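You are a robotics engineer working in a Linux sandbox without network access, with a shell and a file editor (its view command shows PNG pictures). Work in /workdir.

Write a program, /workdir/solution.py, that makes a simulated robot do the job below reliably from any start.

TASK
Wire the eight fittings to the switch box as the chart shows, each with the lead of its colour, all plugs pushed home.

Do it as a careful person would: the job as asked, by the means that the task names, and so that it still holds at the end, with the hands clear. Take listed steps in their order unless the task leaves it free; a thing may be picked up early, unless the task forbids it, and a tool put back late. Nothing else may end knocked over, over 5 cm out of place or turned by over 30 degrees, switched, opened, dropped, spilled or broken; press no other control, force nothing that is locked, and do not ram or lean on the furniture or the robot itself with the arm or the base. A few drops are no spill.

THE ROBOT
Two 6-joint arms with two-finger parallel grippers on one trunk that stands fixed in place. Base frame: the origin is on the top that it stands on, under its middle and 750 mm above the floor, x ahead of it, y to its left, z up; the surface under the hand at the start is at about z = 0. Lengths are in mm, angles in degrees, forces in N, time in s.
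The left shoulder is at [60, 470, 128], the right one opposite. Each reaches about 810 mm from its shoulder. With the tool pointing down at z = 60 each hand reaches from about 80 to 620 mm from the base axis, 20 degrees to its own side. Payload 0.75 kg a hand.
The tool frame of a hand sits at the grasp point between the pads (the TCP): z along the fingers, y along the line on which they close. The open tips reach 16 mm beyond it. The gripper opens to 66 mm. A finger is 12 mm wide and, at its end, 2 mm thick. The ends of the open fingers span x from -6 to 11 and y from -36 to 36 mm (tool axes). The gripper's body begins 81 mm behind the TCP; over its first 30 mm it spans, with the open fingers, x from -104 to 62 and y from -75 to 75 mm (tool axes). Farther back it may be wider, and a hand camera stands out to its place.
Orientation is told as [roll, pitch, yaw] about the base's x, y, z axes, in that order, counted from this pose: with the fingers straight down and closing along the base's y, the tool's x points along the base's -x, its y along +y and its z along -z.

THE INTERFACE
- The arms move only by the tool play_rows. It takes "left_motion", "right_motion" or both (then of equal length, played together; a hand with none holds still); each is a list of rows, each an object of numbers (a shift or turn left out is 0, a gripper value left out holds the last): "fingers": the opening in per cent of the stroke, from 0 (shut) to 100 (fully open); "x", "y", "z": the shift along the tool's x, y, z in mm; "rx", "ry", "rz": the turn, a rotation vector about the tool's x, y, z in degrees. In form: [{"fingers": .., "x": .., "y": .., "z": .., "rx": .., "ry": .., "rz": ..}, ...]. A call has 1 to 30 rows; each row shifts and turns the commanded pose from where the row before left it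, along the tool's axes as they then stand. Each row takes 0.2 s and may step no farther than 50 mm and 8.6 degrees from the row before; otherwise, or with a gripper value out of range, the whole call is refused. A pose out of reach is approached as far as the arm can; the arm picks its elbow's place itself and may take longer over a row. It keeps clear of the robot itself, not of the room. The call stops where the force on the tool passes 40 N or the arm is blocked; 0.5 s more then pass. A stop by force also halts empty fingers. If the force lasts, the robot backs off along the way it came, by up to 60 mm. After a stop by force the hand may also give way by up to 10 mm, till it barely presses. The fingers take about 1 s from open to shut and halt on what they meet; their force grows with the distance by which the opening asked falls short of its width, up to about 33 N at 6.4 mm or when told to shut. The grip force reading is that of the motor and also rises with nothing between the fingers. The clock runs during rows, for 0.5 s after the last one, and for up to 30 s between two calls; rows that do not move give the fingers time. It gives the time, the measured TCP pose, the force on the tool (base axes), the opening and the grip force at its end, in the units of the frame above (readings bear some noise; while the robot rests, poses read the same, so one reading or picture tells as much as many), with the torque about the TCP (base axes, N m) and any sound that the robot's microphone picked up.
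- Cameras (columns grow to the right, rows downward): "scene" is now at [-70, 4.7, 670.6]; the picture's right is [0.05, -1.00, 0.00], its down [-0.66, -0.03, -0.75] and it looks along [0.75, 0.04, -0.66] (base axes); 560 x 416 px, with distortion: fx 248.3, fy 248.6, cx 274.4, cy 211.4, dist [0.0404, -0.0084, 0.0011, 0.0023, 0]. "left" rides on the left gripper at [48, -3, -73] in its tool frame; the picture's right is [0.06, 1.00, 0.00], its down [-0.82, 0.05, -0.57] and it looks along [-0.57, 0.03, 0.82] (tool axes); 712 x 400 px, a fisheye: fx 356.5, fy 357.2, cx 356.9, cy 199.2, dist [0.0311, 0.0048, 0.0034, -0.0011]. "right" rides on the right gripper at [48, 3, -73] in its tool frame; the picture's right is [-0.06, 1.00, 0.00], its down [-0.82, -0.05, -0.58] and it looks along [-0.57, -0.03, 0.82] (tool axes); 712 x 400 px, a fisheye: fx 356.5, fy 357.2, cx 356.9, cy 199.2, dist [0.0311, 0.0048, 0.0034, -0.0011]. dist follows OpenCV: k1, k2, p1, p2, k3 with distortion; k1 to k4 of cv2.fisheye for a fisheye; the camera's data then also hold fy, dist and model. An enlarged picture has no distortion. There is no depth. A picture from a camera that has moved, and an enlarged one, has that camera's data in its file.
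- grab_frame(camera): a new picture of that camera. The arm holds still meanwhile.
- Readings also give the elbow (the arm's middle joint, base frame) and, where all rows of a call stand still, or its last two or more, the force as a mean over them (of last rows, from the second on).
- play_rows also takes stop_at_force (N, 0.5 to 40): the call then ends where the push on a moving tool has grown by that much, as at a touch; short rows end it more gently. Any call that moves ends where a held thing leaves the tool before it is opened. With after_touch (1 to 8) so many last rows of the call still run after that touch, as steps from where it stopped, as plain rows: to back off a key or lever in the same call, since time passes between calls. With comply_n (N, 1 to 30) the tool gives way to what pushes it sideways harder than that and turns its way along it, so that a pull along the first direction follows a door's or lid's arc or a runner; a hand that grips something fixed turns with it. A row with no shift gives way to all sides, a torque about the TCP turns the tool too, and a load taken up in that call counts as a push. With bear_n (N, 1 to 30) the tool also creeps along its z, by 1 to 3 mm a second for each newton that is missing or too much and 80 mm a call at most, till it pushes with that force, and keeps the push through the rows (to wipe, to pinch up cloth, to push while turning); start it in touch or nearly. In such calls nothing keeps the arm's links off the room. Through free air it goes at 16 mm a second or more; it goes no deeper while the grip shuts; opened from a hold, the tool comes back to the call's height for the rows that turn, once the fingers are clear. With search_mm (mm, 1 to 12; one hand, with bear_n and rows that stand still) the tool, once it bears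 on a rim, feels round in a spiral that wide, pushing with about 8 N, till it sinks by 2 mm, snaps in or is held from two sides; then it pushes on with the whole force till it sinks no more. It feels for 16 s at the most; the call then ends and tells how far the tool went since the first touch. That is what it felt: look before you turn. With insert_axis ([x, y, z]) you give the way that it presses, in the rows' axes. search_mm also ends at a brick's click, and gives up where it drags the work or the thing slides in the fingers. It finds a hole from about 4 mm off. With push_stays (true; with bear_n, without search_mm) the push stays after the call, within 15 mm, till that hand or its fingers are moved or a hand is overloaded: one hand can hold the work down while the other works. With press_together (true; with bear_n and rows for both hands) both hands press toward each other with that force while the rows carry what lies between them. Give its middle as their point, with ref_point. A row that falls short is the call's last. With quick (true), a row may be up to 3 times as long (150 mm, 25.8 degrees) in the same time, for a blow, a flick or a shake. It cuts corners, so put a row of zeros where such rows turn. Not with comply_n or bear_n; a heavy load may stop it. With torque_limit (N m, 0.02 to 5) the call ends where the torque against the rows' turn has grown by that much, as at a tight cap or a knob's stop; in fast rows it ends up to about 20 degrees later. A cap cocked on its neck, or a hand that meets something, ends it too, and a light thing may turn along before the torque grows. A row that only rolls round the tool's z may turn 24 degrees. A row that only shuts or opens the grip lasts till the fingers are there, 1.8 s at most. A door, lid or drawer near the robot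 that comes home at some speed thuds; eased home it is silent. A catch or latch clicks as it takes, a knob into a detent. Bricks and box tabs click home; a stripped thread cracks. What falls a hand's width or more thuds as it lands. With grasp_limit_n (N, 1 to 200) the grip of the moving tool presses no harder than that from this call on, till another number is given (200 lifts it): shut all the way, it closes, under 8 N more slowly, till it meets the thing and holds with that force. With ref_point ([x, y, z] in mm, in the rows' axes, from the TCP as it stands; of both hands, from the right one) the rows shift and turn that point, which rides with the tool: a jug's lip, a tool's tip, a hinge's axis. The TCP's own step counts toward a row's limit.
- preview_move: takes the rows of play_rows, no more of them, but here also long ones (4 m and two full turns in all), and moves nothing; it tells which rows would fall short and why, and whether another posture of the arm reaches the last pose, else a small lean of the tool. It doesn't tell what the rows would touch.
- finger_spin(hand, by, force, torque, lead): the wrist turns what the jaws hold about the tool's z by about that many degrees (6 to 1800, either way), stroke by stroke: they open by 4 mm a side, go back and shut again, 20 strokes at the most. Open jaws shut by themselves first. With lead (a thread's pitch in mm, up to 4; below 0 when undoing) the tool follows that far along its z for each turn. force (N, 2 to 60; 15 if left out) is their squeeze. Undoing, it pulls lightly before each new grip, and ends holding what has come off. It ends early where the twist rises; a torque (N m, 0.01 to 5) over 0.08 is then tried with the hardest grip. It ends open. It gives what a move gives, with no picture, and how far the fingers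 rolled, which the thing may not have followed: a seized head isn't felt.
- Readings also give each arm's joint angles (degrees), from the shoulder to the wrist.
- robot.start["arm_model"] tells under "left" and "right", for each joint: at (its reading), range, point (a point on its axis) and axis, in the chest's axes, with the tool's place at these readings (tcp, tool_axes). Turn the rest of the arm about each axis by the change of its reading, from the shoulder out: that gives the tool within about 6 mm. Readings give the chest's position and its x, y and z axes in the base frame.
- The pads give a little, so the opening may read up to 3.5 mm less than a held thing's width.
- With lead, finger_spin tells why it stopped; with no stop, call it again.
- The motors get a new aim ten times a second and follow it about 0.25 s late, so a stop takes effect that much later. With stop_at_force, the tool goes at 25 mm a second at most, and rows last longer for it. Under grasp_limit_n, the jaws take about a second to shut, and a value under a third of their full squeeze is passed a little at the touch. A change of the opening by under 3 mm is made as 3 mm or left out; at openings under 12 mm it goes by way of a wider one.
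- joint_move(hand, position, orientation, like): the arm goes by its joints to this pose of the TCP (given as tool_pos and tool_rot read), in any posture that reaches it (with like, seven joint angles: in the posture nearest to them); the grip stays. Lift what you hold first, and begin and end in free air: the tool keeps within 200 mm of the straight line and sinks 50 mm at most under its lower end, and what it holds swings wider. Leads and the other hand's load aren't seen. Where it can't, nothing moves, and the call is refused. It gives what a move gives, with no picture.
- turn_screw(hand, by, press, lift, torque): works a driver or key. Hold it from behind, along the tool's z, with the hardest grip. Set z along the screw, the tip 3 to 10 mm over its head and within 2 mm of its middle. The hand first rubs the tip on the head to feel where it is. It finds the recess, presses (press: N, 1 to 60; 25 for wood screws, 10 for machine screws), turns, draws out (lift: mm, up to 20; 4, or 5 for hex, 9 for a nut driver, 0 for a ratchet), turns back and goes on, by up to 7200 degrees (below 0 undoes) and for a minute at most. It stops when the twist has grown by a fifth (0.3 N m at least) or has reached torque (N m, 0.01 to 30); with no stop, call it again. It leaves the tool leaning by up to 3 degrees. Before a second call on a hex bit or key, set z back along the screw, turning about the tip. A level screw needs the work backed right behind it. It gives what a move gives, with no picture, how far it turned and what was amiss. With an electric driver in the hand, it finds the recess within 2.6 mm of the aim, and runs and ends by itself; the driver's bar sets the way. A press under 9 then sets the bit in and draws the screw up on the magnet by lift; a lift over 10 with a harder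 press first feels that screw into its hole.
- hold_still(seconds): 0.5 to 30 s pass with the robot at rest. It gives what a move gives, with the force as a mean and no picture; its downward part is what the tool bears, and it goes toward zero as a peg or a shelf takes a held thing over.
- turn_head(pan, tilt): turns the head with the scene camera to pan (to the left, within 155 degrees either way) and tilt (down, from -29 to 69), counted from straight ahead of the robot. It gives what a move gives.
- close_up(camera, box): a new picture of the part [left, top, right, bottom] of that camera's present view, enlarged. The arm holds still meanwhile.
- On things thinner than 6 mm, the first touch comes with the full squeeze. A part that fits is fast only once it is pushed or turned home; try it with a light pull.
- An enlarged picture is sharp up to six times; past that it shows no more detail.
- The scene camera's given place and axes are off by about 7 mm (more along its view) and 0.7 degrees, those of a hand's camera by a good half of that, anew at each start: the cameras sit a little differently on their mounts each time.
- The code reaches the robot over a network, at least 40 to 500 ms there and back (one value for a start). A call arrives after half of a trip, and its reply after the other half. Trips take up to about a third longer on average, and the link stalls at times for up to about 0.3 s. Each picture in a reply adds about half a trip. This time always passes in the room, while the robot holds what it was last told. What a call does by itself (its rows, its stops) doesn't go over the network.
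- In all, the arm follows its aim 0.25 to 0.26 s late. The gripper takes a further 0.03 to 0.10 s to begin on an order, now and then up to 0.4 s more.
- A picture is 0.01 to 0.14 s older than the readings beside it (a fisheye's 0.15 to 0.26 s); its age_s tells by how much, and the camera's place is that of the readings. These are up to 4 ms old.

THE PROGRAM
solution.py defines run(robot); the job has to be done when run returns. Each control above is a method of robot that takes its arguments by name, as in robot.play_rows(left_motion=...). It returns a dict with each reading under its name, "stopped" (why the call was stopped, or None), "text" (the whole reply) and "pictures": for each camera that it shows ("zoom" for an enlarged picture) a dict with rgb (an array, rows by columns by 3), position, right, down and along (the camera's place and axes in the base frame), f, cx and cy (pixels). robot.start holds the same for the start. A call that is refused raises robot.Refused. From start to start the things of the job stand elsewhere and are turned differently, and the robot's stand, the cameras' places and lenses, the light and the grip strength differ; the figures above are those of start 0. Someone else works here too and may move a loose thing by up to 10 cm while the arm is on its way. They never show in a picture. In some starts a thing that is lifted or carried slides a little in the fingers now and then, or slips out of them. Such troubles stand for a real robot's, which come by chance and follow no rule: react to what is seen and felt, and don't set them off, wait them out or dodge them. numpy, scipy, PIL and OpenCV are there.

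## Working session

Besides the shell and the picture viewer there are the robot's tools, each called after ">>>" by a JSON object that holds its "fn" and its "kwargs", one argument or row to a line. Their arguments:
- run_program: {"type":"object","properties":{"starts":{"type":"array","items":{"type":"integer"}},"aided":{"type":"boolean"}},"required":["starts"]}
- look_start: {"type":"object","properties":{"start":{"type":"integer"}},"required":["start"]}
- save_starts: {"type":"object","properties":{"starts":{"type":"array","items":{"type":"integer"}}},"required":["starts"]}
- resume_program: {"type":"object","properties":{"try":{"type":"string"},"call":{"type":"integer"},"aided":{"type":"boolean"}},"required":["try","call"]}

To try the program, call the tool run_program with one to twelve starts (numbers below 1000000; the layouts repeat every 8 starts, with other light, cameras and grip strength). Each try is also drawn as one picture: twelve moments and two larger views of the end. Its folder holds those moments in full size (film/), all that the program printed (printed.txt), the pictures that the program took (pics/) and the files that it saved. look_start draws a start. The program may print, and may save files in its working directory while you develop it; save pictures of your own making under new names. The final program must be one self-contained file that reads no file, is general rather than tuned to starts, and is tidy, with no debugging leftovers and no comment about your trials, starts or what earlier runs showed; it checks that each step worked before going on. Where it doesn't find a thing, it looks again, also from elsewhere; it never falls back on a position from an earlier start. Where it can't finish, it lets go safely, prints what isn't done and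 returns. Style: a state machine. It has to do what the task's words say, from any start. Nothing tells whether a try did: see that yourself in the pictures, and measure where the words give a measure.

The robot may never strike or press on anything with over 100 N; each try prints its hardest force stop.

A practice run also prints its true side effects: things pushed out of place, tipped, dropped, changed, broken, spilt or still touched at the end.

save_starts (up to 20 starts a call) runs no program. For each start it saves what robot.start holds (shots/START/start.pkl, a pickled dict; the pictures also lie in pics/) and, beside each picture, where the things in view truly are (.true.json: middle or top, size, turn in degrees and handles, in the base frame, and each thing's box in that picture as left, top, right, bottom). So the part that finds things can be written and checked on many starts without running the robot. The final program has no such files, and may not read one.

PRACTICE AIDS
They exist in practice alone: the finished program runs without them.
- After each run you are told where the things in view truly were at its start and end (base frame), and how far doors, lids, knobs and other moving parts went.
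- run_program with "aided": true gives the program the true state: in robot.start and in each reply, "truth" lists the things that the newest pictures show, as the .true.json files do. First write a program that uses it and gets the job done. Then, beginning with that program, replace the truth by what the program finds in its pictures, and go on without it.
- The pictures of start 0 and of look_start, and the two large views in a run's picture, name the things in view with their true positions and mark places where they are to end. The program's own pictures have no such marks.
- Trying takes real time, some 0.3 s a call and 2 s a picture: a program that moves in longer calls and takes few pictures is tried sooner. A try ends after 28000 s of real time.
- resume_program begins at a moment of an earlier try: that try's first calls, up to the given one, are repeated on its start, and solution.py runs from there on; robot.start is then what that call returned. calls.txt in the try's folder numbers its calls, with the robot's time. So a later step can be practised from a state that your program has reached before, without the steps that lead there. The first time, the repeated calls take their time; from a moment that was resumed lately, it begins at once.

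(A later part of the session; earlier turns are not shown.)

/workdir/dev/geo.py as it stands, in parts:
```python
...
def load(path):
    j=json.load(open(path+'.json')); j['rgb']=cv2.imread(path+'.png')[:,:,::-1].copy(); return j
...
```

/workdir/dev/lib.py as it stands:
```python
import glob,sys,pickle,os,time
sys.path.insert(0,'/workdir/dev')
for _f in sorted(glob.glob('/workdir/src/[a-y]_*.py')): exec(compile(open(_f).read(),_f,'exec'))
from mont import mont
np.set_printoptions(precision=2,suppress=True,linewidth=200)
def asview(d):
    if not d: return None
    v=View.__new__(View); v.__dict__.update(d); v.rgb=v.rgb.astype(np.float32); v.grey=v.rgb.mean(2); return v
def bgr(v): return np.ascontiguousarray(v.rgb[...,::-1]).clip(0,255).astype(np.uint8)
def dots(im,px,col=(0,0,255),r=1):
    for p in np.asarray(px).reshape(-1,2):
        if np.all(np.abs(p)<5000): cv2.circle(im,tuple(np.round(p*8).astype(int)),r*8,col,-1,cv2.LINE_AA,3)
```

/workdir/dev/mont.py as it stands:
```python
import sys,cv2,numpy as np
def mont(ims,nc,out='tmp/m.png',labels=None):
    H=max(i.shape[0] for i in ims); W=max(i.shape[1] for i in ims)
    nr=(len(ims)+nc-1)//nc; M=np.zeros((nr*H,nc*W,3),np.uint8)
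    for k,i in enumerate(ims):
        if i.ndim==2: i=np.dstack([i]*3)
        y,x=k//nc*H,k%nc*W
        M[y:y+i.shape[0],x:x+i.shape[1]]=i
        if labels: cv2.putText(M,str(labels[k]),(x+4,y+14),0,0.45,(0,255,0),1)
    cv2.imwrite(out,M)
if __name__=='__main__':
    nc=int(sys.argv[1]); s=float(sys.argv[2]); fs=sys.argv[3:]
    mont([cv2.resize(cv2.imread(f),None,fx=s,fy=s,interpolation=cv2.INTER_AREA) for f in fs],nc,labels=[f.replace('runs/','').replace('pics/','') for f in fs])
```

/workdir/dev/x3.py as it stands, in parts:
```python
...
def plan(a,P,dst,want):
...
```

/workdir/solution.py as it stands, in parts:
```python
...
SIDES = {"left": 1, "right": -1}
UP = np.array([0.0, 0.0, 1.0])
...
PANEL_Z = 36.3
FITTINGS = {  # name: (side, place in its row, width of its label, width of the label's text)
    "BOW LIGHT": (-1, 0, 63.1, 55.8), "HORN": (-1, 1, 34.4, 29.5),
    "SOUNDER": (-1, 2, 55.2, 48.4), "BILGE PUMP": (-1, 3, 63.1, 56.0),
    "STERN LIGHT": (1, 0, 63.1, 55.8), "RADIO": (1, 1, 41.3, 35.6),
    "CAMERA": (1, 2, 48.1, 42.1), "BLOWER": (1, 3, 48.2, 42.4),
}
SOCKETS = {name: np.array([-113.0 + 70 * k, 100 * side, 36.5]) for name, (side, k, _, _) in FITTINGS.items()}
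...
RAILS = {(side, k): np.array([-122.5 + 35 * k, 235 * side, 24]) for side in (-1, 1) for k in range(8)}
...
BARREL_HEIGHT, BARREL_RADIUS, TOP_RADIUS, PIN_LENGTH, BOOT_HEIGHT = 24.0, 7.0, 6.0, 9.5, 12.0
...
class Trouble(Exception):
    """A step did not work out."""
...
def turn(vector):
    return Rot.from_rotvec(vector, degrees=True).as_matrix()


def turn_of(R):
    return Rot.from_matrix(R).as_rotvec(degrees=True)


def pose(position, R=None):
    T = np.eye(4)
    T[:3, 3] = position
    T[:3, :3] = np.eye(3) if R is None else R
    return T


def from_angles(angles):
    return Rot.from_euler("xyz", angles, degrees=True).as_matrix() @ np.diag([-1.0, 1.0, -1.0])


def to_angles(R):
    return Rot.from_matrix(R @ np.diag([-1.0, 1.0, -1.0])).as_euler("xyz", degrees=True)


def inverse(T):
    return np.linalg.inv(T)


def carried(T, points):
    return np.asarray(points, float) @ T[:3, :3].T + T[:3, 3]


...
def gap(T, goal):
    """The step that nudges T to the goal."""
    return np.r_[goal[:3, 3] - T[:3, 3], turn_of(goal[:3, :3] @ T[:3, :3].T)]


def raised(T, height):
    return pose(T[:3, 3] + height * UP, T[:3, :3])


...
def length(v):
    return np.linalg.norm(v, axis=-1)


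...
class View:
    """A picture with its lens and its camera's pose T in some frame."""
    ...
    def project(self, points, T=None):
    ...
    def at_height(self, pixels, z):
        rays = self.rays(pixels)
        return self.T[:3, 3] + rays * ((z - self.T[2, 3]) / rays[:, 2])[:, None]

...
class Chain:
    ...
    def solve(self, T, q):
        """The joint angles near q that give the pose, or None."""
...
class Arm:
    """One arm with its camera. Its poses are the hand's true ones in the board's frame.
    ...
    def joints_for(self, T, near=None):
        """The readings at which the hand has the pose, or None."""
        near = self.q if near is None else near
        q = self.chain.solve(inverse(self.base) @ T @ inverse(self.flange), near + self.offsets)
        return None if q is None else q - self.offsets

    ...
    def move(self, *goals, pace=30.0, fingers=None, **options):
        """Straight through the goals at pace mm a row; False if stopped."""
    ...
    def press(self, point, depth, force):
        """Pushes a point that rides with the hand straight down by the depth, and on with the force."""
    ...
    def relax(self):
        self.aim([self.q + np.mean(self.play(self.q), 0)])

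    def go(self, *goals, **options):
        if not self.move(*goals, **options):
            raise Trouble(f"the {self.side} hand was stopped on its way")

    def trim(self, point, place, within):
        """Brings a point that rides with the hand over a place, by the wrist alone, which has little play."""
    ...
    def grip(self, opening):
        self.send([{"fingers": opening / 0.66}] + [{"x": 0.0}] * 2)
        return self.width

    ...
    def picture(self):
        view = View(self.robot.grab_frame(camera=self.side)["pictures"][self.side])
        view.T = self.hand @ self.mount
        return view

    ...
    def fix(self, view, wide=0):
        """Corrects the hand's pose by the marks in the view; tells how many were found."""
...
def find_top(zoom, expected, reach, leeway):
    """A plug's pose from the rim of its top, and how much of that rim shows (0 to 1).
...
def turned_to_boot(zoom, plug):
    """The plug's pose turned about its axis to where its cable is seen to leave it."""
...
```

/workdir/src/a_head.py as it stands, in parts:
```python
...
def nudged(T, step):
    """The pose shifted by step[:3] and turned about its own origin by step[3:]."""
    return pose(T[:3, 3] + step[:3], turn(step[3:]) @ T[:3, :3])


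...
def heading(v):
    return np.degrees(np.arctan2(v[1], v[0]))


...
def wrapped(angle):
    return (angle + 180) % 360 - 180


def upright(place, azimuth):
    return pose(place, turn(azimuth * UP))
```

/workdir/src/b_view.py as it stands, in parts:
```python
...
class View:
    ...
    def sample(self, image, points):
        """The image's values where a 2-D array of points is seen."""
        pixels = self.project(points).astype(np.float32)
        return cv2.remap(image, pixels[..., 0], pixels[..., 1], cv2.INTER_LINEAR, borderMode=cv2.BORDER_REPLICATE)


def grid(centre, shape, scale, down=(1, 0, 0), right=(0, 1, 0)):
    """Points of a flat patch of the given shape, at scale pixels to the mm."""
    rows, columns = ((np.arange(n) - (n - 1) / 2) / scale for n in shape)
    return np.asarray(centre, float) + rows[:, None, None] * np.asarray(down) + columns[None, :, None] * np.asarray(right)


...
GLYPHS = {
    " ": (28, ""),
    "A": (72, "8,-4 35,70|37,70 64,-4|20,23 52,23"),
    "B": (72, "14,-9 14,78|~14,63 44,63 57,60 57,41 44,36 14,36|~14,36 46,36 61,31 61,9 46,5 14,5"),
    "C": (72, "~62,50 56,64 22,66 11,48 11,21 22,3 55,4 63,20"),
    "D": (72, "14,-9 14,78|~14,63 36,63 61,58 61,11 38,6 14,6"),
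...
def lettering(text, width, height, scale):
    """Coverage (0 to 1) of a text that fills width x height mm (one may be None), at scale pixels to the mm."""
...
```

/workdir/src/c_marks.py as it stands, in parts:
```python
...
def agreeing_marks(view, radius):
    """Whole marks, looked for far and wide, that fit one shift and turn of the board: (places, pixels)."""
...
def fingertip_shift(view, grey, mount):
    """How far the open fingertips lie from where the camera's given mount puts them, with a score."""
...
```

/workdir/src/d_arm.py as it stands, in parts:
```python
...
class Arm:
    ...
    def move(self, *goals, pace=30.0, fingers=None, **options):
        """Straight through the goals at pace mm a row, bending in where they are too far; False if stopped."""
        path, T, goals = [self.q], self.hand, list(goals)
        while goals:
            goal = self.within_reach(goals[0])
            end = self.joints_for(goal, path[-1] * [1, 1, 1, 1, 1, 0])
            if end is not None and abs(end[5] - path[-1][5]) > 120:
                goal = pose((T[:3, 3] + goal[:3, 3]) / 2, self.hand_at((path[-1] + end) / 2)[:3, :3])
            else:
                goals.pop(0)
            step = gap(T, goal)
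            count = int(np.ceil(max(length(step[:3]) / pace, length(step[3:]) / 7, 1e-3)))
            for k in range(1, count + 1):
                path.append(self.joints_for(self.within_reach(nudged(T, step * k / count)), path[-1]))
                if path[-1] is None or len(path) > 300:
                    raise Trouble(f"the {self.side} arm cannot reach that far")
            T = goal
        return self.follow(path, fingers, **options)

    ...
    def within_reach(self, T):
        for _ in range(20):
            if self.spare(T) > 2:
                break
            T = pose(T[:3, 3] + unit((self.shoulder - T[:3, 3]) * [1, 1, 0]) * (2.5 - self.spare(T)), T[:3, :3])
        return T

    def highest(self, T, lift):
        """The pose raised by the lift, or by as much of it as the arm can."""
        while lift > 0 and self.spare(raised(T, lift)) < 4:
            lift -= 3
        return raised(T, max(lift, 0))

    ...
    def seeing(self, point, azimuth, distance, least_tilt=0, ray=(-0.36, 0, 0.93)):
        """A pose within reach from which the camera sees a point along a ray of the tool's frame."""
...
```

```bash
cd /workdir; cat > src/h_plan.py <<'EOF'

# ---------------------------------------------------------------- planning

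PINCH = np.array([3.0, 0.0, 7.5])  # the point of the tool that is put on the barrel's axis
PINCH_HEIGHT = 15.0
GAPS = np.array([-148.0, -78, -8, 62, 132])  # between the fittings of a row


def hold(tilt, skew):
    """The hand's pose in the frame of the plug that it holds."""
    R = from_angles([0, -tilt, 180 + skew])
    return pose(PINCH_HEIGHT * UP - R @ PINCH, R)


def awkwardness(arm, T, lift):
    """What it costs to work with the hand at a pose and up to lift mm above it."""
    spare = arm.spare(raised(T, lift))
    twist = abs(wrapped(heading(T[:3, 1]) - 90 - heading(T[:3, 3] - arm.shoulder)))
    if spare < 5 or twist > 150:
        return np.inf
    return max(0, 25 - spare) ** 2 / 100 + max(0, twist - 110) ** 2 / 400


def plan_transfer(arm, plug, place, azimuth):
    """How best to take a plug to a place with its cable toward the azimuth: (cost, hold, pose to end in)."""
    best = (np.inf, None, None)
    for tilt, skew in itertools.product(range(0, 46, 5), [*range(-30, 31, 10), *range(150, 211, 10)]):
        grasp = hold(tilt, skew)
        cost = (tilt / 20) ** 2 + (wrapped(2 * skew) / 60) ** 2 + (skew > 90) + awkwardness(arm, plug @ grasp, 45)
        for off in sorted(range(-90, 91, 10), key=abs):
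            if cost + (off / 25) ** 2 < best[0]:
                end = upright(place, azimuth + off)
                total = cost + (off / 25) ** 2 + awkwardness(arm, end @ grasp, 35)
                best = min(best, (total, grasp, end), key=lambda plan: plan[0])
    return best


def cable_azimuth(socket, other):
    """The way that a cable is to leave a socket for the other one, so as to keep off the rest."""
    here, there = SOCKETS[socket], SOCKETS[other]
    side, away = np.sign(here[1]), np.sign(here[0] - there[0])
    if socket in FITTINGS:
        return heading([0.45 * away, side])
    wish = here[0] + (10 if abs(here[0] - there[0]) < 100 else -10) * away
    return heading([GAPS[np.argmin(np.abs(GAPS - wish))] + 8 * away - here[0], 74 * side])
EOF
cat > src/j_job.py <<'EOF'

# ---------------------------------------------------------------- the job

PLACES = {**SOCKETS, **RAILS}
IN_HAND = [3, 0.7, 2, 2, 8]  # leeway of a held plug
STANDING = [4, 4, 1.5, 6, 6]  # leeway of a plug in a hole


class Plug:
    """One end of a lead. Its place is a key of PLACES, or None while it is not known to stand in one."""

    def __init__(self, colour, place, goal):
        self.colour, self.place, self.goal = colour, place, goal
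        self.pose = upright(PLACES[place], 90 * place[0])
        self.partner, self.home, self.troubles = None, False, 0


class Job:
    """The state machine: each state does one step and returns the next state."""

    def __init__(self, robot):
        self.robot = robot
        self.arms = {side: Arm(robot, side) for side in SIDES}
        self.arm = self.arms["left"]
        self.plugs, self.plug = [], None

    # Getting ready

    def park(self, arm):
        start = inverse(arm.base) @ arm.hand
        self.above = arm.highest(arm.hand, max(0, 330 - start[2, 3]))
        arm.go(self.above, arm.base @ pose([300, 400 * SIDES[arm.side], 330], from_angles([0, 0, 0])), pace=45)

    def use(self, arm):
        if arm is not self.arm:
            self.park(self.arm)
        self.arm = arm
        return arm

    def scene_zoom(self, point, half):
        """An enlarged picture from the head of what lies round a point of the base frame."""
        middle = self.head.project(point)
        box = np.clip(np.r_[middle - half, middle + half], 0, np.tile(self.head.grey.shape[::-1], 2))
        return View(self.robot.close_up(camera="scene", box=[int(v) for v in box])["pictures"]["zoom"])

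    def find_board(self):
        for arm in self.arms.values():
            self.park(arm)
        self.robot.turn_head(pan=0, tilt=48)
        self.head = View(self.robot.grab_frame(camera="scene")["pictures"]["scene"])
        for y in (0, 200, -200):
            middle = np.array([480.0, y, PANEL_Z])
            board = board_in(self.scene_zoom(middle, np.array([95, 70])), middle)
            if board is not None:
                for arm in self.arms.values():
                    arm.base = inverse(board)
                return self.calibrate
        raise Trouble("the board is not to be seen")

    def look(self, wide=0):
        view = self.arm.picture()
        self.marks = self.arm.fix(view, wide)
        return view

    def calibrate(self):
        for side in ("right", "left"):
            arm, s, greys, wide = self.use(self.arms[side]), SIDES[side], [], 50
            for x, y, z, tilt, azimuth in ((-60, 130, 190, 0, -45), (0, 130, 150, -10, -70), (-60, 200, 140, 0, -90),
                                           (30, 100, 130, -25, -50), (0, 330, 140, 0, -70)):
                arm.go(pose([x, y * s, z], from_angles([0, tilt, azimuth * s])), pace=40, fingers=66)
                view = self.look(wide)
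                wide = wide if not self.marks else 30 if wide > 30 else 0
                greys.append(view.grey)
            shift, score = fingertip_shift(view, np.max(greys, 0), arm.mount)
            if wide or score < 0.8:
                raise Trouble(f"the {side} camera does not find its bearings")
            arm.mount, arm.flange = pose(-shift) @ arm.mount, arm.flange @ pose(shift)
        return self.read_chart

    # Moving one plug

    def choose(self):
        waiting = [plug for plug in self.plugs if not plug.home and plug.troubles < 2 and plug.place]
        if not waiting:
            return self.finish
        self.plug = waiting[0]
        return self.locate

    def locate(self):
        plug = self.plug
        side = "left" if plug.pose[1, 3] > 0 else "right"
        arm = self.use(self.arms[side])
        point = PLACES[plug.place] + 18 * UP
        for azimuth in (-80, -45):
            arm.go(arm.seeing(point, azimuth * SIDES[side], 150), pace=40, fingers=50)
            zoom = arm.zoom(self.look(), point, 90)
            found, score = find_top(zoom, upright(PLACES[plug.place], 90 * SIDES[side]), 7, STANDING)
            if score > 0.8:
                plug.pose = turned_to_boot(zoom, found)[0]
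                return self.grasp
        plug.place = None
        raise Trouble(f"the {plug.colour} plug is not where it stood")

    def measure(self):
        """Looks at how the plug lies in the hand, and gives its pose on the board."""
        arm = self.arm
        view = self.look()
        expected = arm.hand @ self.held
        found, score = find_top(arm.zoom(view, carried(expected, 14 * UP), 60), expected, 6, IN_HAND)
        if score < 0.75:
            raise Trouble(f"the {self.plug.colour} plug is not seen in the hand")
        self.held = inverse(arm.hand) @ found
        return found

    def grasp(self):
        arm, plug = self.arm, self.plug
        cost, grasp, self.end = plan_transfer(arm, plug.pose, SOCKETS[plug.goal], cable_azimuth(plug.goal, plug.partner.goal))
        if grasp is None:
            raise Trouble("out of reach")
        hand, middle = plug.pose @ grasp, carried(plug.pose, PINCH_HEIGHT * UP)
        arm.go(raised(hand, 45), raised(hand, 24), fingers=28)
        arm.trim(PINCH, middle, 1.5)
        arm.go(hand, pace=8)
        arm.trim(PINCH, middle, 1.2)
        if not 10.5 < arm.grip(0) < 15:
            raise Trouble(f"the fingers did not close on the {plug.colour} plug")
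        self.held = inverse(grasp)
        arm.go(raised(arm.hand, 16), pace=5)
        plug.place = None
        return self.carry

    def carry(self):
        arm, plug = self.arm, self.plug
        now = self.measure()
        height = 105 if plug.partner.home else 80
        over = arm.highest(self.end @ inverse(self.held), height - self.end[2, 3])
        arm.go(arm.highest(arm.hand, height - now[2, 3]), over, pace=20)
        return self.insert

    def insert(self):
        arm, plug = self.arm, self.plug
        self.measure()
        socket, tip = self.end[:3, 3], carried(self.held, -PIN_LENGTH * UP)
        arm.go(raised(self.end @ inverse(self.held), PIN_LENGTH + 4), pace=8)
        self.look()
        arm.trim(tip, socket, 0.6)
        arm.go(raised(arm.hand, socket[2] - carried(arm.hand, tip)[2] - 7), pace=3)
        for force in (16, 22, 28):
            arm.press(tip, max(0, carried(arm.hand, tip)[2] - socket[2] + PIN_LENGTH), force)
            if "snap" in arm.reply["text"]:
                break
        arm.relax()
        plug.pose, plug.place = self.measure(), plug.goal
        plug.home = True
        return self.release

    def release(self):
        self.arm.grip(26)
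        self.arm.go(self.arm.highest(self.arm.hand, 45), pace=10)
        return self.choose

    def recover(self):
        if self.plug is None:
            return None
        self.plug.troubles += 1
        self.arm.grip(30)
        self.arm.move(self.arm.highest(self.arm.hand, 50), pace=10)
        return self.choose

    def finish(self):
        self.park(self.arm)

    def work(self):
        state = self.find_board
        while state:
            try:
                state = state()
            except Trouble as trouble:
                print(f"{state.__name__}: {trouble}")
                state = self.recover
EOF
cat >> src/c_marks.py <<'EOF'


def board_in(view, middle):
    """The board's pose in the base frame, from a view that has it somewhere near the middle, or None."""
    best = (6, None)
    for yaw in (0, 12, -12, 24, -24):
        guess = upright(middle * [1, 1, 0], yaw)
        view.T = inverse(guess) @ view.read
        places, pixels = agreeing_marks(view, 170)
        if len(places) > best[0]:
            seen = carried(guess, view.at_height(pixels, PANEL_Z))
            factor, shift = np.polyfit(places[:, :2] @ [1, 1j], seen[:, :2] @ [1, 1j], 1)
            best = len(places), upright([shift.real, shift.imag, 0], np.degrees(np.angle(factor)))
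    return best[1]
EOF
cat > dev/log.py <<'EOF'


import pickle, time, functools
np.set_printoptions(precision=1,suppress=True,linewidth=200)
LOG=[]; OUT=open('log.txt','w'); NOW={'state':'','job':None}
def say(*a): print(*a,file=OUT); OUT.flush()
def _wrap(owner,name,after):
    f=owner[name] if isinstance(owner,dict) else getattr(owner,name)
    @functools.wraps(f)
    def g(*a,**k):
        r=f(*a,**k); after(r,*a,**k); return r
    owner.__setitem__(name,g) if isinstance(owner,dict) else setattr(owner,name,g)
def _pic(v,a): LOG.append([NOW['state'],a.hand,a.mount,v,None,None]); NOW['h']=a.hand
def _fix(n,a,v,wide=0): LOG[-1][1]=a.hand; say('    [%d] marks'%(len(LOG)-1),n,'corr',gap(NOW['h'],a.hand))
def _zoom(z,a,*r):
    if LOG[-1][4] is not None: LOG.append(list(LOG[-1]))
    LOG[-1][4]=z
def _top(r,z,P,*a): LOG[-1][5]=r[0]; say('    [%d] top %.2f'%(len(LOG)-1,r[1]),r[0][:3,3],np.degrees(r[0][:2,2]),'off',(inverse(P)@r[0])[:3,3],turn_of((inverse(P)@r[0])[:3,:3]))
def _boot(r,*a): LOG[-1][5]=r[0]; say('    boot %.0f'%heading(r[0][:3,0]))
def _send(r,a,rows,**k):
    NOW['calls']=NOW.get('calls',0)
    x=[l[:110] for l in r['text'].split('\n') if l and not l.startswith(('left','right','chest','head','time','stops so'))]
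    if x or r['stopped']: say('    !!',r['time'],r['stopped'],x)
def _st(tag): return lambda r,a,*x,**k: say('   ',tag,'t',a.reply['time'],a.hand[:3,3],to_angles(a.hand[:3,:3]),'F',a.reply[a.side+'_wrist_force'],'w',a.width,'' if r is None else np.round(r,1))
def _plan(r,arm,P,*a):
    if r[1] is not None: say('    plan',arm.side,'%.1f'%r[0],to_angles(r[1][:3,:3]),'end %.0f want %.0f'%(heading(r[2][:3,0]),a[1]))
_wrap(Arm,'picture',_pic); _wrap(Arm,'fix',_fix); _wrap(Arm,'zoom',_zoom); _wrap(Arm,'send',_send)
for _n in ('grip','press','trim'): _wrap(Arm,_n,_st(_n))
_wrap(globals(),'find_top',_top); _wrap(globals(),'turned_to_boot',_boot); _wrap(globals(),'plan_transfer',_plan)
def _state(name):
    f=getattr(Job,name)
    @functools.wraps(f)
    def g(self):
        NOW['state']=name; p=self.plug
        if name!='choose': say(name,'t',self.arm.reply['time'],*((p.colour,p.place,'->',p.goal) if p and name in('locate','search') else ()))
        try: return f(self)
        except Trouble as e: say('  TROUBLE',e); raise
    setattr(Job,name,g)
def dump():
    sm=lambda v:v and {**v.__dict__,'rgb':v.rgb.astype(np.uint8),'grey':0}
    pickle.dump([(t,h,m,sm(v),sm(z),T) for t,h,m,v,z,T in LOG],open('log.pkl','wb'))
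def overview(self):
    a=self.arm; s=SIDES[a.side]; a.go(a.highest(a.hand,60),pose([-10,215*s,235],from_angles([0,20,-90*s])),pace=45,fingers=66); NOW['state']='overview'; self.look()
EOF
cat > dev/x5.py <<'EOF'

RAIL={'orange':(-1,0),'brown':(-1,2),'grey':(-1,4),'purple':(-1,6),'blue':(1,0),'white':(1,2),'yellow':(1,4),'red':(1,6)}
CHART={'purple':('1','SOUNDER'),'blue':('2','CAMERA'),'brown':('3','BILGE PUMP'),'yellow':('4','BLOWER'),'orange':('5','HORN'),'white':('6','STERN LIGHT'),'grey':('7','BOW LIGHT'),'red':('8','RADIO')}
def read_chart(self):
    a=self.arm
    for y,az in ((40,-165),(150,-170),(-70,-150)):
        a.go(a.highest(a.hand,100),a.seeing(carried(a.base,[200,y,125]),az,350,15,(-0.57,0,0.82)),pace=45); self.look(); say(carried(inverse(a.base),a.hand[:3,3]),to_angles(a.hand[:3,:3]))
    a.go(pose([0,200,200],from_angles([0,0,-80])),pace=45)
    v=int(round(self.robot.start['left_tool_pos'][1]*10))
    inner=v in (1159,1352)
    order='white yellow blue red brown grey orange purple' if inner else 'blue red white yellow orange purple brown grey'
    say(v,order)
    for c in order.split():
        s,k=RAIL[c]; n,f=CHART[c]; up=SOCKETS[f][0]>RAILS[s,k][0]+17
        p,q=Plug(c,(s,k+up),f),Plug(c,(s,k+1-up),n); p.partner,q.partner=q,p; self.plugs+=[p,q]
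    return self.choose
Job.read_chart=read_chart
_rel=Job.release
def release(self):
    r=_rel(self)
    if self.plug.partner.home: overview(self)
    return r
Job.release=release
for _n in 'find_board calibrate read_chart choose locate grasp carry insert release recover finish'.split(): _state(_n)
def run(robot):
    try: Job(robot).work()
    finally: dump()
EOF
cat > mk.sh <<'EOF'
#!/bin/bash
cd /workdir; cat src/[a-y]_*.py dev/log.py dev/$1.py > solution.py; python3 -m py_compile solution.py && wc -l solution.py; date
EOF
chmod +x mk.sh; ./mk.sh x5
cat > dev/fake.py <<'EOF'
# kinematic dry run of the planner
exec(open('/workdir/dev/lib.py').read())
B={0:(510.5,97.6,.9),1:(460,25,0),2:(465.5,48.8,2.6),6:(466,9.7,1.1)}
RAIL={'orange':(-1,0),'brown':(-1,2),'grey':(-1,4),'purple':(-1,6),'blue':(1,0),'white':(1,2),'yellow':(1,4),'red':(1,6)}
CHART={'purple':('1','SOUNDER'),'blue':('2','CAMERA'),'brown':('3','BILGE PUMP'),'yellow':('4','BLOWER'),'orange':('5','HORN'),'white':('6','STERN LIGHT'),'grey':('7','BOW LIGHT'),'red':('8','RADIO')}
class R: pass
for L in (1,0):
    r=R(); r.start=pickle.load(open(f'shots/{L}/start.pkl','rb'))
    for c,(s,k) in RAIL.items():
        a=Arm(r,'left' if s>0 else 'right'); a.base=inverse(upright([*B[L][:2],0],B[L][2]))
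        n,f=CHART[c]; up=int(SOCKETS[f][0]>RAILS[s,k][0]+17); o=[]
        for kk,g,og,az in((k+up,f,n,90*s),(k+1-up,n,f,90*s-s*65*(2*up-1))):
            t=time.time(); w=cable_azimuth(g,og); cost,H,E=plan_transfer(a,upright(RAILS[s,kk],az),SOCKETS[g],w)
            o.append((g,'%.1f'%cost,None if H is None else (to_angles(H[:3,:3])[1:].round().tolist(),round(heading(E[:3,0])),round(w)),'%.2fs'%(time.time()-t)))
        print(L,c,*o)
EOF
python3 dev/fake.py
```

```text
1034 solution.py
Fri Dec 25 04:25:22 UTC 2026
1 orange ('HORN', '0.0', ([0.0, 180.0], -114, -114), '0.01s') ('5', '2.8', ([-25.0, 160.0], -82, -62), '0.04s')
1 brown ('BILGE PUMP', '3.0', ([-25.0, 160.0], -86, -66), '0.04s') ('3', '0.7', ([-15.0, 170.0], -79, -79), '0.02s')
1 grey ('BOW LIGHT', '0.0', ([0.0, 180.0], -114, -114), '0.01s') ('7', '3.3', ([-35.0, 170.0], -115, -105), '0.03s')
1 purple ('SOUNDER', '0.7', ([-15.0, 170.0], -66, -66), '0.01s') ('1', '0.2', ([-10.0, 180.0], -87, -87), '0.01s')
1 blue ('CAMERA', '0.0', ([0.0, 180.0], 66, 66), '0.01s') ('2', '0.1', ([0.0, -170.0], 87, 87), '0.01s')
1 white ('STERN LIGHT', '0.0', ([0.0, 180.0], 114, 114), '0.01s') ('6', '0.6', ([-15.0, 180.0], 112, 112), '0.01s')
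1 yellow ('BLOWER', '1.7', ([-20.0, -160.0], 76, 66), '0.03s') ('4', '0.3', ([-5.0, -170.0], 79, 79), '0.01s')
1 red ('RADIO', '0.0', ([0.0, 180.0], 114, 114), '0.01s') ('8', '1.8', ([-25.0, -170.0], 115, 105), '0.02s')
0 orange ('HORN', '1.0', ([-20.0, 180.0], -114, -114), '0.02s') ('5', '9.0', ([-45.0, 150.0], -92, -62), '0.07s')
0 brown ('BILGE PUMP', '9.1', ([-45.0, 150.0], -96, -66), '0.05s') ('3', '4.4', ([-35.0, 160.0], -99, -79), '0.05s')
0 grey ('BOW LIGHT', '0.3', ([-10.0, 180.0], -114, -114), '0.01s') ('7', 'inf', None, '0.03s')
0 purple ('SOUNDER', '4.6', ([-35.0, 160.0], -86, -66), '0.01s') ('1', '2.4', ([-30.0, 180.0], -97, -87), '0.01s')
0 blue ('CAMERA', '0.0', ([0.0, 180.0], 66, 66), '0.01s') ('2', '0.4', ([0.0, -170.0], 87, 87), '0.01s')
0 white ('STERN LIGHT', '0.0', ([0.0, 180.0], 114, 114), '0.01s') ('6', '0.5', ([-10.0, -170.0], 112, 112), '0.01s')
0 yellow ('BLOWER', '2.3', ([-20.0, -160.0], 86, 66), '0.03s') ('4', '0.6', ([0.0, -160.0], 79, 79), '0.01s')
0 red ('RADIO', '0.0', ([0.0, 180.0], 114, 114), '0.01s') ('8', '1.8', ([-25.0, -170.0], 115, 105), '0.02s')
```

>>> {"fn": "run_program", "kwargs": {
  "starts": [4,3,5,7]
}}

```text
start 4: the program ran to its end; ended at 53 s after 31 calls; force stops 0; side effects: none; picture: runs/019_start4/film.png
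truly, at the start (base frame, mm): grey lead middle [495.0, -306.0, 21.0]; grey plug middle [512.0, -217.0, 31.0], turned -90.0 degrees; grey plug middle [478.0, -217.0, 31.0], turned -90.0 degrees; orange lead middle [355.0, -306.0, 21.0]; orange plug middle [372.0, -217.0, 31.0], turned -90.0 degrees; orange plug middle [338.0, -217.0, 31.0], turned -90.0 degrees; purple lead middle [565.0, -306.0, 21.0]; purple plug middle [582.0, -217.0, 31.0], turned -90.0 degrees; purple plug middle [548.0, -217.0, 31.0], turned -90.0 degrees; brown lead middle [425.0, -306.0, 21.0]; brown plug middle [442.0, -217.0, 31.0], turned -90.0 degrees; brown plug middle [408.0, -217.0, 31.0], turned -90.0 degrees; white lead middle [425.0, 356.0, 21.0]; white plug middle [443.0, 267.0, 31.0], turned 90.0 degrees; white plug middle [407.0, 267.0, 31.0], turned 90.0 degrees; red lead middle [565.0, 356.0, 21.0]
truly, at the end (base frame, mm): grey lead middle [495.0, -306.0, 21.0]; grey plug middle [512.0, -217.0, 31.0], turned -90.0 degrees; grey plug middle [478.0, -217.0, 31.0], turned -90.0 degrees; orange lead middle [355.0, -306.0, 21.0]; orange plug middle [372.0, -217.0, 31.0], turned -90.0 degrees; orange plug middle [338.0, -217.0, 31.0], turned -90.0 degrees; purple lead middle [565.0, -306.0, 21.0]; purple plug middle [582.0, -217.0, 31.0], turned -90.0 degrees; purple plug middle [548.0, -217.0, 31.0], turned -90.0 degrees; brown lead middle [425.0, -306.0, 21.0]; brown plug middle [442.0, -217.0, 31.0], turned -90.0 degrees; brown plug middle [408.0, -217.0, 31.0], turned -90.0 degrees; white lead middle [425.0, 356.0, 21.0]; white plug middle [443.0, 267.0, 31.0], turned 90.0 degrees; white plug middle [407.0, 267.0, 31.0], turned 90.0 degrees; red lead middle [565.0,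 356.0, 21.0]
read_chart: the left arm cannot reach that far

start 3: the program ran to its end; ended at 54 s after 31 calls; force stops 0; side effects: none; picture: runs/019_start3/film.png
truly, at the start (base frame, mm): grey lead middle [503.0, -299.0, 21.0]; grey plug middle [519.0, -209.0, 31.0], turned -89.0 degrees; grey plug middle [484.0, -210.0, 31.0], turned -89.0 degrees; orange lead middle [363.0, -301.0, 21.0]; orange plug middle [379.0, -212.0, 31.0], turned -89.0 degrees; orange plug middle [344.0, -212.0, 31.0], turned -89.0 degrees; purple lead middle [573.0, -298.0, 21.0]; purple plug middle [589.0, -208.0, 31.0], turned -89.0 degrees; purple plug middle [554.0, -209.0, 31.0], turned -89.0 degrees; brown lead middle [433.0, -300.0, 21.0]; brown plug middle [449.0, -211.0, 31.0], turned -89.0 degrees; brown plug middle [414.0, -211.0, 31.0], turned -89.0 degrees; white lead middle [421.0, 362.0, 21.0]; white plug middle [440.0, 272.0, 31.0], turned 91.0 degrees; white plug middle [405.0, 272.0, 31.0], turned 91.0 degrees; red lead middle [561.0, 364.0, 21.0]
truly, at the end (base frame, mm): grey lead middle [503.0, -299.0, 21.0]; grey plug middle [519.0, -209.0, 31.0], turned -89.0 degrees; grey plug middle [484.0, -210.0, 31.0], turned -89.0 degrees; orange lead middle [363.0, -301.0, 21.0]; orange plug middle [379.0, -212.0, 31.0], turned -89.0 degrees; orange plug middle [344.0, -212.0, 31.0], turned -89.0 degrees; purple lead middle [573.0, -298.0, 21.0]; purple plug middle [589.0, -208.0, 31.0], turned -89.0 degrees; purple plug middle [554.0, -209.0, 31.0], turned -89.0 degrees; brown lead middle [433.0, -300.0, 21.0]; brown plug middle [449.0, -211.0, 31.0], turned -89.0 degrees; brown plug middle [414.0, -211.0, 31.0], turned -89.0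 degrees; white lead middle [421.0, 362.0, 21.0]; white plug middle [440.0, 272.0, 31.0], turned 91.0 degrees; white plug middle [405.0, 272.0, 31.0], turned 91.0 degrees; red lead middle [561.0, 364.0, 21.0]
read_chart: the left arm cannot reach that far

start 5: the program ran to its end; ended at 56 s after 31 calls; force stops 0; side effects: none; picture: runs/019_start5/film.png
truly, at the start (base frame, mm): grey lead middle [495.0, -306.0, 21.0]; grey plug middle [512.0, -217.0, 31.0], turned -90.0 degrees; grey plug middle [478.0, -217.0, 31.0], turned -90.0 degrees; orange lead middle [355.0, -306.0, 21.0]; orange plug middle [372.0, -217.0, 31.0], turned -90.0 degrees; orange plug middle [338.0, -217.0, 31.0], turned -90.0 degrees; purple lead middle [565.0, -306.0, 21.0]; purple plug middle [582.0, -217.0, 31.0], turned -90.0 degrees; purple plug middle [548.0, -217.0, 31.0], turned -90.0 degrees; brown lead middle [425.0, -306.0, 21.0]; brown plug middle [442.0, -217.0, 31.0], turned -90.0 degrees; brown plug middle [408.0, -217.0, 31.0], turned -90.0 degrees; white lead middle [425.0, 356.0, 21.0]; white plug middle [443.0, 267.0, 31.0], turned 90.0 degrees; white plug middle [407.0, 267.0, 31.0], turned 90.0 degrees; red lead middle [565.0, 356.0, 21.0]
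truly, at the end (base frame, mm): grey lead middle [495.0, -306.0, 21.0]; grey plug middle [512.0, -217.0, 31.0], turned -90.0 degrees; grey plug middle [478.0, -217.0, 31.0], turned -90.0 degrees; orange lead middle [355.0, -306.0, 21.0]; orange plug middle [372.0, -217.0, 31.0], turned -90.0 degrees; orange plug middle [338.0, -217.0, 31.0], turned -90.0 degrees; purple lead middle [565.0, -306.0, 21.0]; purple plug middle [582.0, -217.0, 31.0], turned -90.0 degrees; purple plug middle [548.0, -217.0, 31.0], turned -90.0 degrees; brown lead middle [425.0, -306.0, 21.0]; brown plug middle [442.0, -217.0, 31.0], turned -90.0 degrees; brown plug middle [408.0, -217.0, 31.0], turned -90.0 degrees; white lead middle [425.0, 356.0, 21.0]; white plug middle [443.0, 267.0, 31.0], turned 90.0 degrees; white plug middle [407.0, 267.0, 31.0], turned 90.0 degrees; red lead middle [565.0, 356.0, 21.0]
read_chart: the left arm cannot reach that far

start 7: the program ran to its end; ended at 55 s after 31 calls; force stops 0; side effects: none; picture: runs/019_start7/film.png
truly, at the start (base frame, mm): grey lead middle [508.0, -281.0, 21.0]; grey plug middle [523.0, -191.0, 31.0], turned -89.0 degrees; grey plug middle [488.0, -192.0, 31.0], turned -89.0 degrees; orange lead middle [368.0, -283.0, 21.0]; orange plug middle [383.0, -194.0, 31.0], turned -89.0 degrees; orange plug middle [348.0, -195.0, 31.0], turned -89.0 degrees; purple lead middle [578.0, -280.0, 21.0]; purple plug middle [593.0, -190.0, 31.0], turned -89.0 degrees; purple plug middle [558.0, -191.0, 31.0], turned -89.0 degrees; brown lead middle [438.0, -282.0, 21.0]; brown plug middle [453.0, -193.0, 31.0], turned -89.0 degrees; brown plug middle [418.0, -193.0, 31.0], turned -89.0 degrees; white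 lead middle [425.0, 380.0, 21.0]; white plug middle [445.0, 290.0, 31.0], turned 91.0 degrees; white plug middle [410.0, 290.0, 31.0], turned 91.0 degrees; red lead middle [566.0, 382.0, 21.0]
truly, at the end (base frame, mm): grey lead middle [508.0, -281.0, 21.0]; grey plug middle [523.0, -191.0, 31.0], turned -89.0 degrees; grey plug middle [488.0, -192.0, 31.0], turned -89.0 degrees; orange lead middle [368.0, -283.0, 21.0]; orange plug middle [383.0, -194.0, 31.0], turned -89.0 degrees; orange plug middle [348.0, -195.0, 31.0], turned -89.0 degrees; purple lead middle [578.0, -280.0, 21.0]; purple plug middle [593.0, -190.0, 31.0], turned -89.0 degrees; purple plug middle [558.0, -191.0, 31.0], turned -89.0 degrees; brown lead middle [438.0, -282.0, 21.0]; brown plug middle [453.0, -193.0, 31.0], turned -89.0 degrees; brown plug middle [418.0, -193.0, 31.0], turned -89.0 degrees; white lead middle [425.0, 380.0, 21.0]; white plug middle [445.0, 290.0, 31.0], turned 91.0 degrees; white plug middle [410.0, 290.0, 31.0], turned 91.0 degrees; red lead middle [566.0, 382.0, 21.0]
read_chart: the left arm cannot reach that far
```

```bash
cd /workdir; cat runs/019_start3/log.txt | cut -c1-150; cat > dev/mock.py <<'EOF'
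"""Kinematic dry run: python3 dev/mock.py start [start ...]"""
import sys,os,pickle,runpy,traceback
os.chdir('/workdir/tmp')
src=open('/workdir/solution.py').read()
B={0:(510.5,97.6,.9),1:(460,25,0),2:(465.5,48.8,2.6),3:(462,31.2,1.1),4:(460,25,0),5:(460,25,0),6:(466,9.7,1.1),7:(466.5,49.1,.9)}
exec(src)
class Mock:
    class Refused(Exception): pass
    def __init__(s,k):
        s.start=pickle.load(open(f'/workdir/shots/{k}/start.pkl','rb')); s.r=dict(s.start); s.r['text']='heard: snap'; s.arm={d:Arm(s,d) for d in SIDES}; s.k=k; s.low=[]
    def play_rows(s,**k):
        for d in SIDES:
            a=s.arm[d]
            for row in k.get(d+'_motion',[]):
                v=np.array([row.get(n,0) for n in('x','y','z','rx','ry','rz')]); assert length(v[:3])<=50 and length(v[3:])<=8.6
                T=a.read@pose(v[:3],turn(v[3:])); q=a.chain.solve(T,a.q)
                if q is None: print('  mock: unreachable',T[:3,3]); continue
                a.q,a.read=q,T; s.r['time']=round(s.r['time']+.2,1)
                if 'fingers' in row: s.r[d+'_gripper_width']=max(row['fingers']*.66,12.5)
            s.r[d+'_tool_pos']=a.read[:3,3]; s.r[d+'_tool_rot']=to_angles(a.read[:3,:3]); s.r[d+'_joint angles']=np.insert(a.q,2,0)
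        s.r['time']=round(s.r['time']+.8,1); return dict(s.r)
    def turn_head(s,**k): return s.r
    def hold_still(s,**k): return s.r
    def grab_frame(s,camera): return s.start
    def close_up(s,camera,box): return {'pictures':{'zoom':s.start['pictures'][camera]}}
Arm.play=lambda s,q:(np.zeros(6),np.zeros(6))
Arm.fix=lambda s,v,wide=0:10
Arm.press=lambda s,p,d,f,**k:s.move(raised(s.hand,-d))
find_top=lambda z,P,*a,**k:(P,1.0)
turned_to_boot=lambda z,P:(P,0)
fingertip_shift=lambda *a:(np.zeros(3),1)
dump=lambda:0
if os.path.exists('/workdir/dev/mock_extra.py'): exec(open('/workdir/dev/mock_extra.py').read())
for k in map(int,sys.argv[1:]):
    board_in=lambda *a:upright([*B[k%8][:2],0],B[k%8][2])
    m=Mock(k); print('start',k); run(m); print('  time',m.r['time'])
EOF
python3 - <<'EOF'
exec(open('/workdir/dev/lib.py').read())
class R: pass
r=R(); r.start=pickle.load(open('/workdir/shots/4/start.pkl','rb')); a=Arm(r,'left')
for y,az in ((40,-165),(150,-170),(-70,-150)):
    T=a.seeing(np.array([200.,y,125]),az,350,15,(-0.57,0,0.82)); print(T[:3,3],to_angles(T[:3,:3]),a.spare(T),a.joints_for(T,a.q*[1,1,1,1,1,0]))
T=pose([380,110,250],from_angles([0,-12,-165])); print(a.joints_for(T,a.q*[1,1,1,1,1,-2]),a.spare(T),(T@a.mount)[:3,2:])
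EOF
```

```text
find_board t 0.0
calibrate t 3.3
    [0] marks 27 corr [ 5.   7.4 -3.   2.4  1.8  0.3]
    [1] marks 22 corr [-1.   1.7  0.5  0.2 -0.2 -0.2]
    [2] marks 17 corr [-2.9  2.6  0.2  0.1  0.2 -0. ]
    [3] marks 18 corr [ 1.7  0.6  0.8  0.  -0.  -0.1]
    [4] marks 7 corr [-0.2  0.5 -0.4  0.   0.   0.1]
    [5] marks 26 corr [-2.  -2.1  3.3  2.  -6.4 -2.2]
    [6] marks 24 corr [ 0.6  3.1 -0.8  0.9  0.   0. ]
    [7] marks 16 corr [ 1.5  0.3  0.2  0.  -0.2  0. ]
    [8] marks 21 corr [-1.8  0.4 -0.4 -0.1  0.2 -0.1]
    [9] marks 8 corr [ 0.1 -0.4  0.1 -0.1 -0.  -0. ]
read_chart t 45.8
    [10] marks 0 corr [0. 0. 0. 0. 0. 0.]
[380.  120.5 290.6] [  10.4  -14.7 -167.9]
    [11] marks 7 corr [ 0.5  0.1 -0.1  0.  -0.1  0. ]
[390.1 203.6 293.6] [   5.   -13.7 -171.3]
  TROUBLE the left arm cannot reach that far
recover t 53.6
[382.76 131.9  290.64] [  15.43  -13.7  -168.85] 34.31969989290849 [  37.82   21.84   50.04   20.91  104.03 -123.34]
[394.03 196.42 296.69] [   5.    -13.77 -171.24] 26.165931039443535 [  33.39   23.38   45.08   14.6   117.64 -131.18]
[366.22  69.62 273.86] [  15.25  -18.46 -154.42] 31.970569527394446 [  43.99   25.29   48.69   22.34   96.77 -103.49]
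[  44.13   34.97   34.42   11.45  116.35 -116.33] 12.269255364323385 [[ -0.7  438.86]
 [ -0.22 128.25]
 [ -0.68 311.23]]
```

```bash
cd /workdir; python3 - <<'EOF'
p='src/d_arm.py'; s=open(p).read()
old=s[s.index("            for k in range(1, count + 1):\n                path.append"):s.index("            T = goal\n        return self.follow")]
new='''            for k in range(1, count + 1):
                q = self.joints_for(self.within_reach(nudged(T, step * k / count)), path[-1])
                path += [] if q is None else [q]
            if q is None and not goals:
                raise Trouble(f"the {self.side} arm cannot reach that far")
'''
s=s.replace(old,new)
s=s.replace('''            if end is not None and abs(end[5] - path[-1][5]) > 120:
''','''            if end is not None and abs(end[5] - path[-1][5]) > 120 and len(goals) < 8 and len(path) < 200:
''').replace(" and len(goals) < 8 and len(path) < 200:"," and len(path) < 200:")
open(p,'w').write(s)
EOF
cat > dev/t_chart0.py <<'EOF'
exec(open('/workdir/dev/lib.py').read())
ims=[]
for s,i in ((4,10),(4,11),(3,10),(5,11),(7,10),(7,11)):
    log=pickle.load(open(f'runs/019_start{s}/log.pkl','rb')); v=asview(log[i][3])
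    lean=np.radians(65)
    down=np.array([np.cos(lean),0,-np.sin(lean)])
    im=v.sample(v.rgb,grid([-260,0,125],(330,640),1,down,(0,1,0)))
    ims.append(np.ascontiguousarray(im[...,::-1]).clip(0,255).astype(np.uint8))
mont(ims,2)
EOF
python3 dev/t_chart0.py
```

```text
(no output)
```

View /workdir/tmp/m.png

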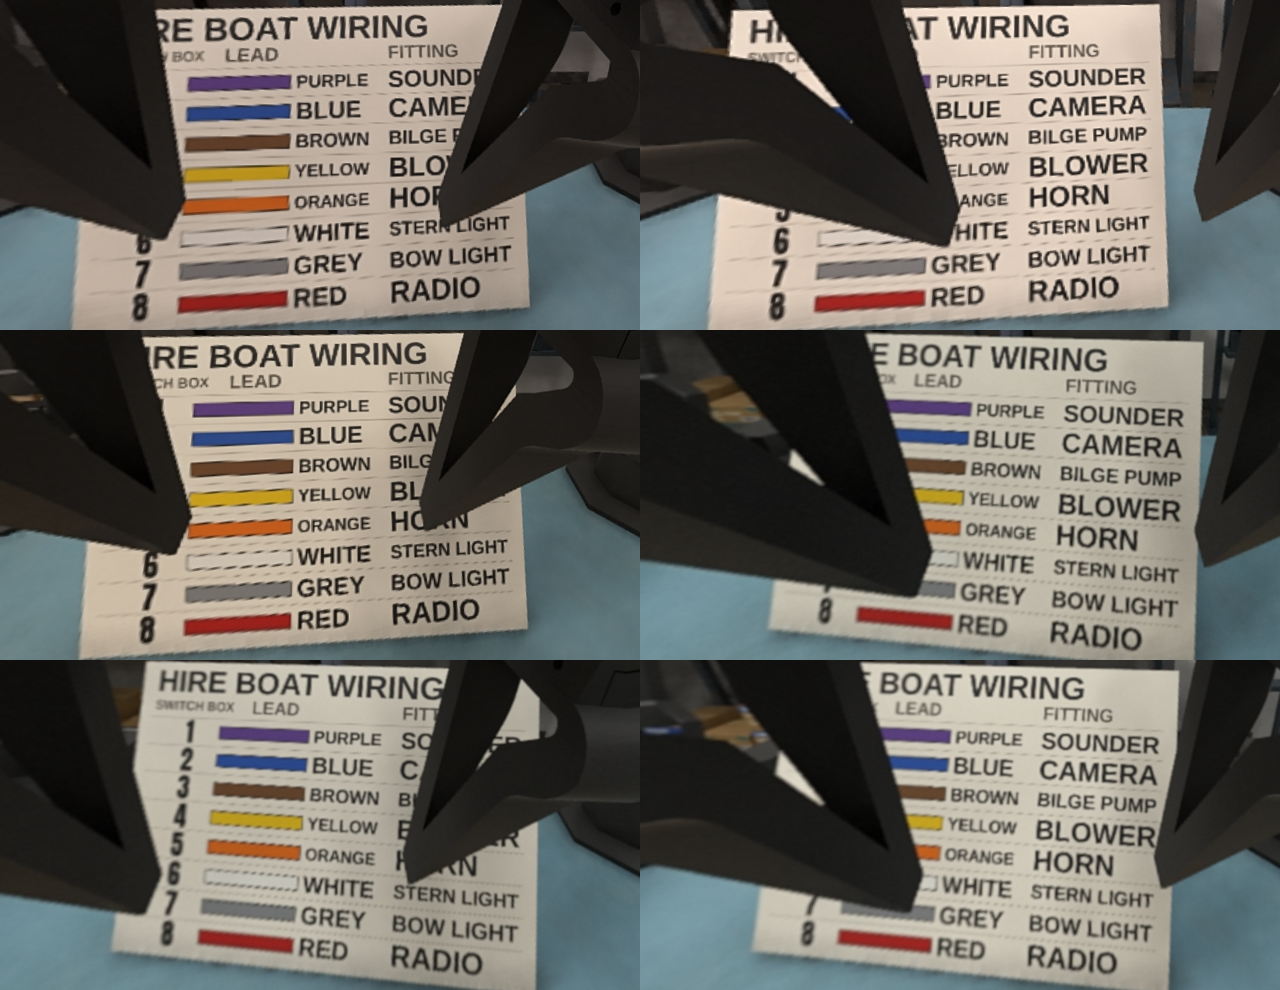

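```bash
cd /workdir; cat > dev/t_chart1.py <<'EOF'
exec(open('/workdir/dev/lib.py').read())
lean=np.radians(65); down=np.array([np.cos(lean),0,-np.sin(lean)]); G=grid([-260,0,125],(330,640),1,down,(0,1,0))
log=pickle.load(open('runs/019_start4/log.pkl','rb')); v=asview(log[11][3])
c=np.array([(91,10),(520,4),(528,309),(69,328)]); px=v.project(G[c[:,1],c[:,0]])
S=np.array([[-148.5,-210,0],[-148.5,210,0],[148.5,210,0],[148.5,-210,0]])
T0=pose([-260,0,125],turn([0,60,0]))
f=least_squares(lambda s:(v.project(carried(nudged(T0,s),S))-px).ravel(),np.zeros(6)); T=nudged(T0,f.x); print(f.fun,T[:3,3],Rot.from_matrix(T[:3,:3]).as_euler('xyz',degrees=True),carried(T,S))
out=[]
for i in (11,10):
    v=asview(log[i][3]); v.T=inverse(T)@v.T; out.append(v.sample(v.rgb,grid([0,0,0],(620,880),2)))
im=np.maximum(*out)
cv2.imwrite('tmp/m.png',im[...,::-1].clip(0,255).astype(np.uint8))
g=im.mean(2)
def fitw(text,x,y,w,h):
    best=None
    for ww in np.arange(w*.9,w*1.1,.5):
      for hh in np.arange(h*.85,h*1.2,.5):
        t=cv2.GaussianBlur(1-np.pad(lettering(text,ww,hh,2),6),(0,0),1.3)
        i,j=int(x*2+309.5-t.shape[0]/2),int(y*2+439.5-t.shape[1]/2); i0,j0=max(i-14,0),max(j-24,0)
        sc=cv2.matchTemplate(g[i0:i+t.shape[0]+14,j0:j+t.shape[1]+24],t,cv2.TM_CCOEFF_NORMED); a,b=np.unravel_index(sc.argmax(),sc.shape)
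        if best is None or sc.max()>best[0]: best=sc.max(),(i0+a+t.shape[0]/2-310)/2,(j0+b+6-440)/2,ww,hh
    print(text,'score %.2f x %.1f left %.1f w %.1f h %.1f'%best,'natural aspect %.2f got %.2f'%(lettering(text,None,69,1).shape[1]/69,best[3]/best[4]))
pickle.dump(g,open('tmp/chartg.pkl','wb'))
GLYPHS['F']=(61,"14,-9 14,78|14,63 55,63|14,33 52,33")
for a in [('BOAT',-127,-71,76,21),('WIRING',-127,32,113,21),('LEAD',-101,-38,52,13),('FITTING',-101,135,68,13)]: fitw(*a)
for k,(w,h,n) in enumerate([(113,17,'SOUNDER'),(113,19,'CAMERA'),(113,14,'BILGE PUMP'),(113,19,'BLOWER'),(77,19,'HORN'),(113,13,'STERN LIGHT'),(113,15,'BOW LIGHT'),(85,19,'RADIO')]): fitw(n,-75+29*k,80+w/2,w,h)
for k,(w,h,n) in enumerate([(70,13,'PURPLE'),(62,17,'BLUE'),(70,13,'BROWN'),(70,13,'YELLOW'),(70,13,'ORANGE'),(70,16,'WHITE'),(64,17,'GREY'),(50,17,'RED')]): fitw(n,-75+29*k,-9+w/2,w,h)
for k in (5,6,7): fitw(str(k+1),-75+29*k,-147,13,23)
EOF
python3 dev/t_chart1.py
```

```text
[-0.16  0.33 -0.26  0.19  0.62  0.16 -0.26 -0.76] [-254.36   -5.76  138.4 ] [ 0.39 60.86  2.61] [[-318.3  -218.89  267.4 ]
 [-334.91  200.78  268.81]
 [-190.42  207.37    9.4 ]
 [-173.82 -212.3     8.  ]]
BOAT score 0.42 x -127.2 left -101.0 w 83.4 h 23.3 natural aspect 4.00 got 3.57
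WIRING score 0.44 x -128.0 left -32.0 w 113.7 h 22.8 natural aspect 5.28 got 4.98
LEAD score 0.30 x -101.5 left -69.5 w 55.3 h 13.0 natural aspect 3.77 got 4.24
FITTING score 0.44 x -102.0 left 89.0 w 72.2 h 13.0 natural aspect 5.42 got 5.53
SOUNDER score 0.95 x -75.5 left 77.0 w 116.2 h 15.9 natural aspect 7.16 got 7.29
CAMERA score 0.96 x -47.0 left 78.0 w 115.2 h 18.1 natural aspect 6.26 got 6.35
BILGE PUMP score 0.95 x -18.2 left 78.0 w 115.2 h 13.4 natural aspect 8.87 got 8.60
BLOWER score 0.94 x 10.2 left 79.0 w 114.7 h 18.6 natural aspect 6.29 got 6.15
HORN score 0.97 x 39.2 left 79.0 w 75.8 h 18.6 natural aspect 4.06 got 4.06
STERN LIGHT score 0.92 x 68.2 left 77.5 w 117.2 h 12.5 natural aspect 9.62 got 9.34
BOW LIGHT score 0.91 x 97.0 left 79.0 w 115.7 h 13.8 natural aspect 8.20 got 8.41
RADIO score 0.94 x 126.2 left 79.0 w 84.0 h 18.6 natural aspect 4.49 got 4.50
PURPLE score 0.96 x -74.5 left -11.5 w 68.5 h 12.0 natural aspect 5.74 got 5.68
BLUE score 0.97 x -46.0 left -11.0 w 60.8 h 15.9 natural aspect 3.80 got 3.81
BROWN score 0.95 x -16.8 left -12.0 w 69.5 h 12.5 natural aspect 5.42 got 5.54
YELLOW score 0.92 x 11.8 left -13.0 w 71.0 h 11.5 natural aspect 6.17 got 6.15
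ORANGE score 0.90 x 40.8 left -12.5 w 70.5 h 11.5 natural aspect 6.26 got 6.10
WHITE score 0.94 x 69.8 left -13.0 w 71.5 h 15.6 natural aspect 4.61 got 4.58
GREY score 0.95 x 98.8 left -12.0 w 64.1 h 15.4 natural aspect 4.03 got 4.15
RED score 0.95 x 128.2 left -11.0 w 47.0 h 16.4 natural aspect 2.90 got 2.86
6 score 0.92 x 72.0 left -157.0 w 12.2 h 23.1 natural aspect 0.70 got 0.53
7 score 0.93 x 101.2 left -158.5 w 14.2 h 24.6 natural aspect 0.72 got 0.58
8 score 0.92 x 130.2 left -157.5 w 12.2 h 22.6 natural aspect 0.75 got 0.54
```

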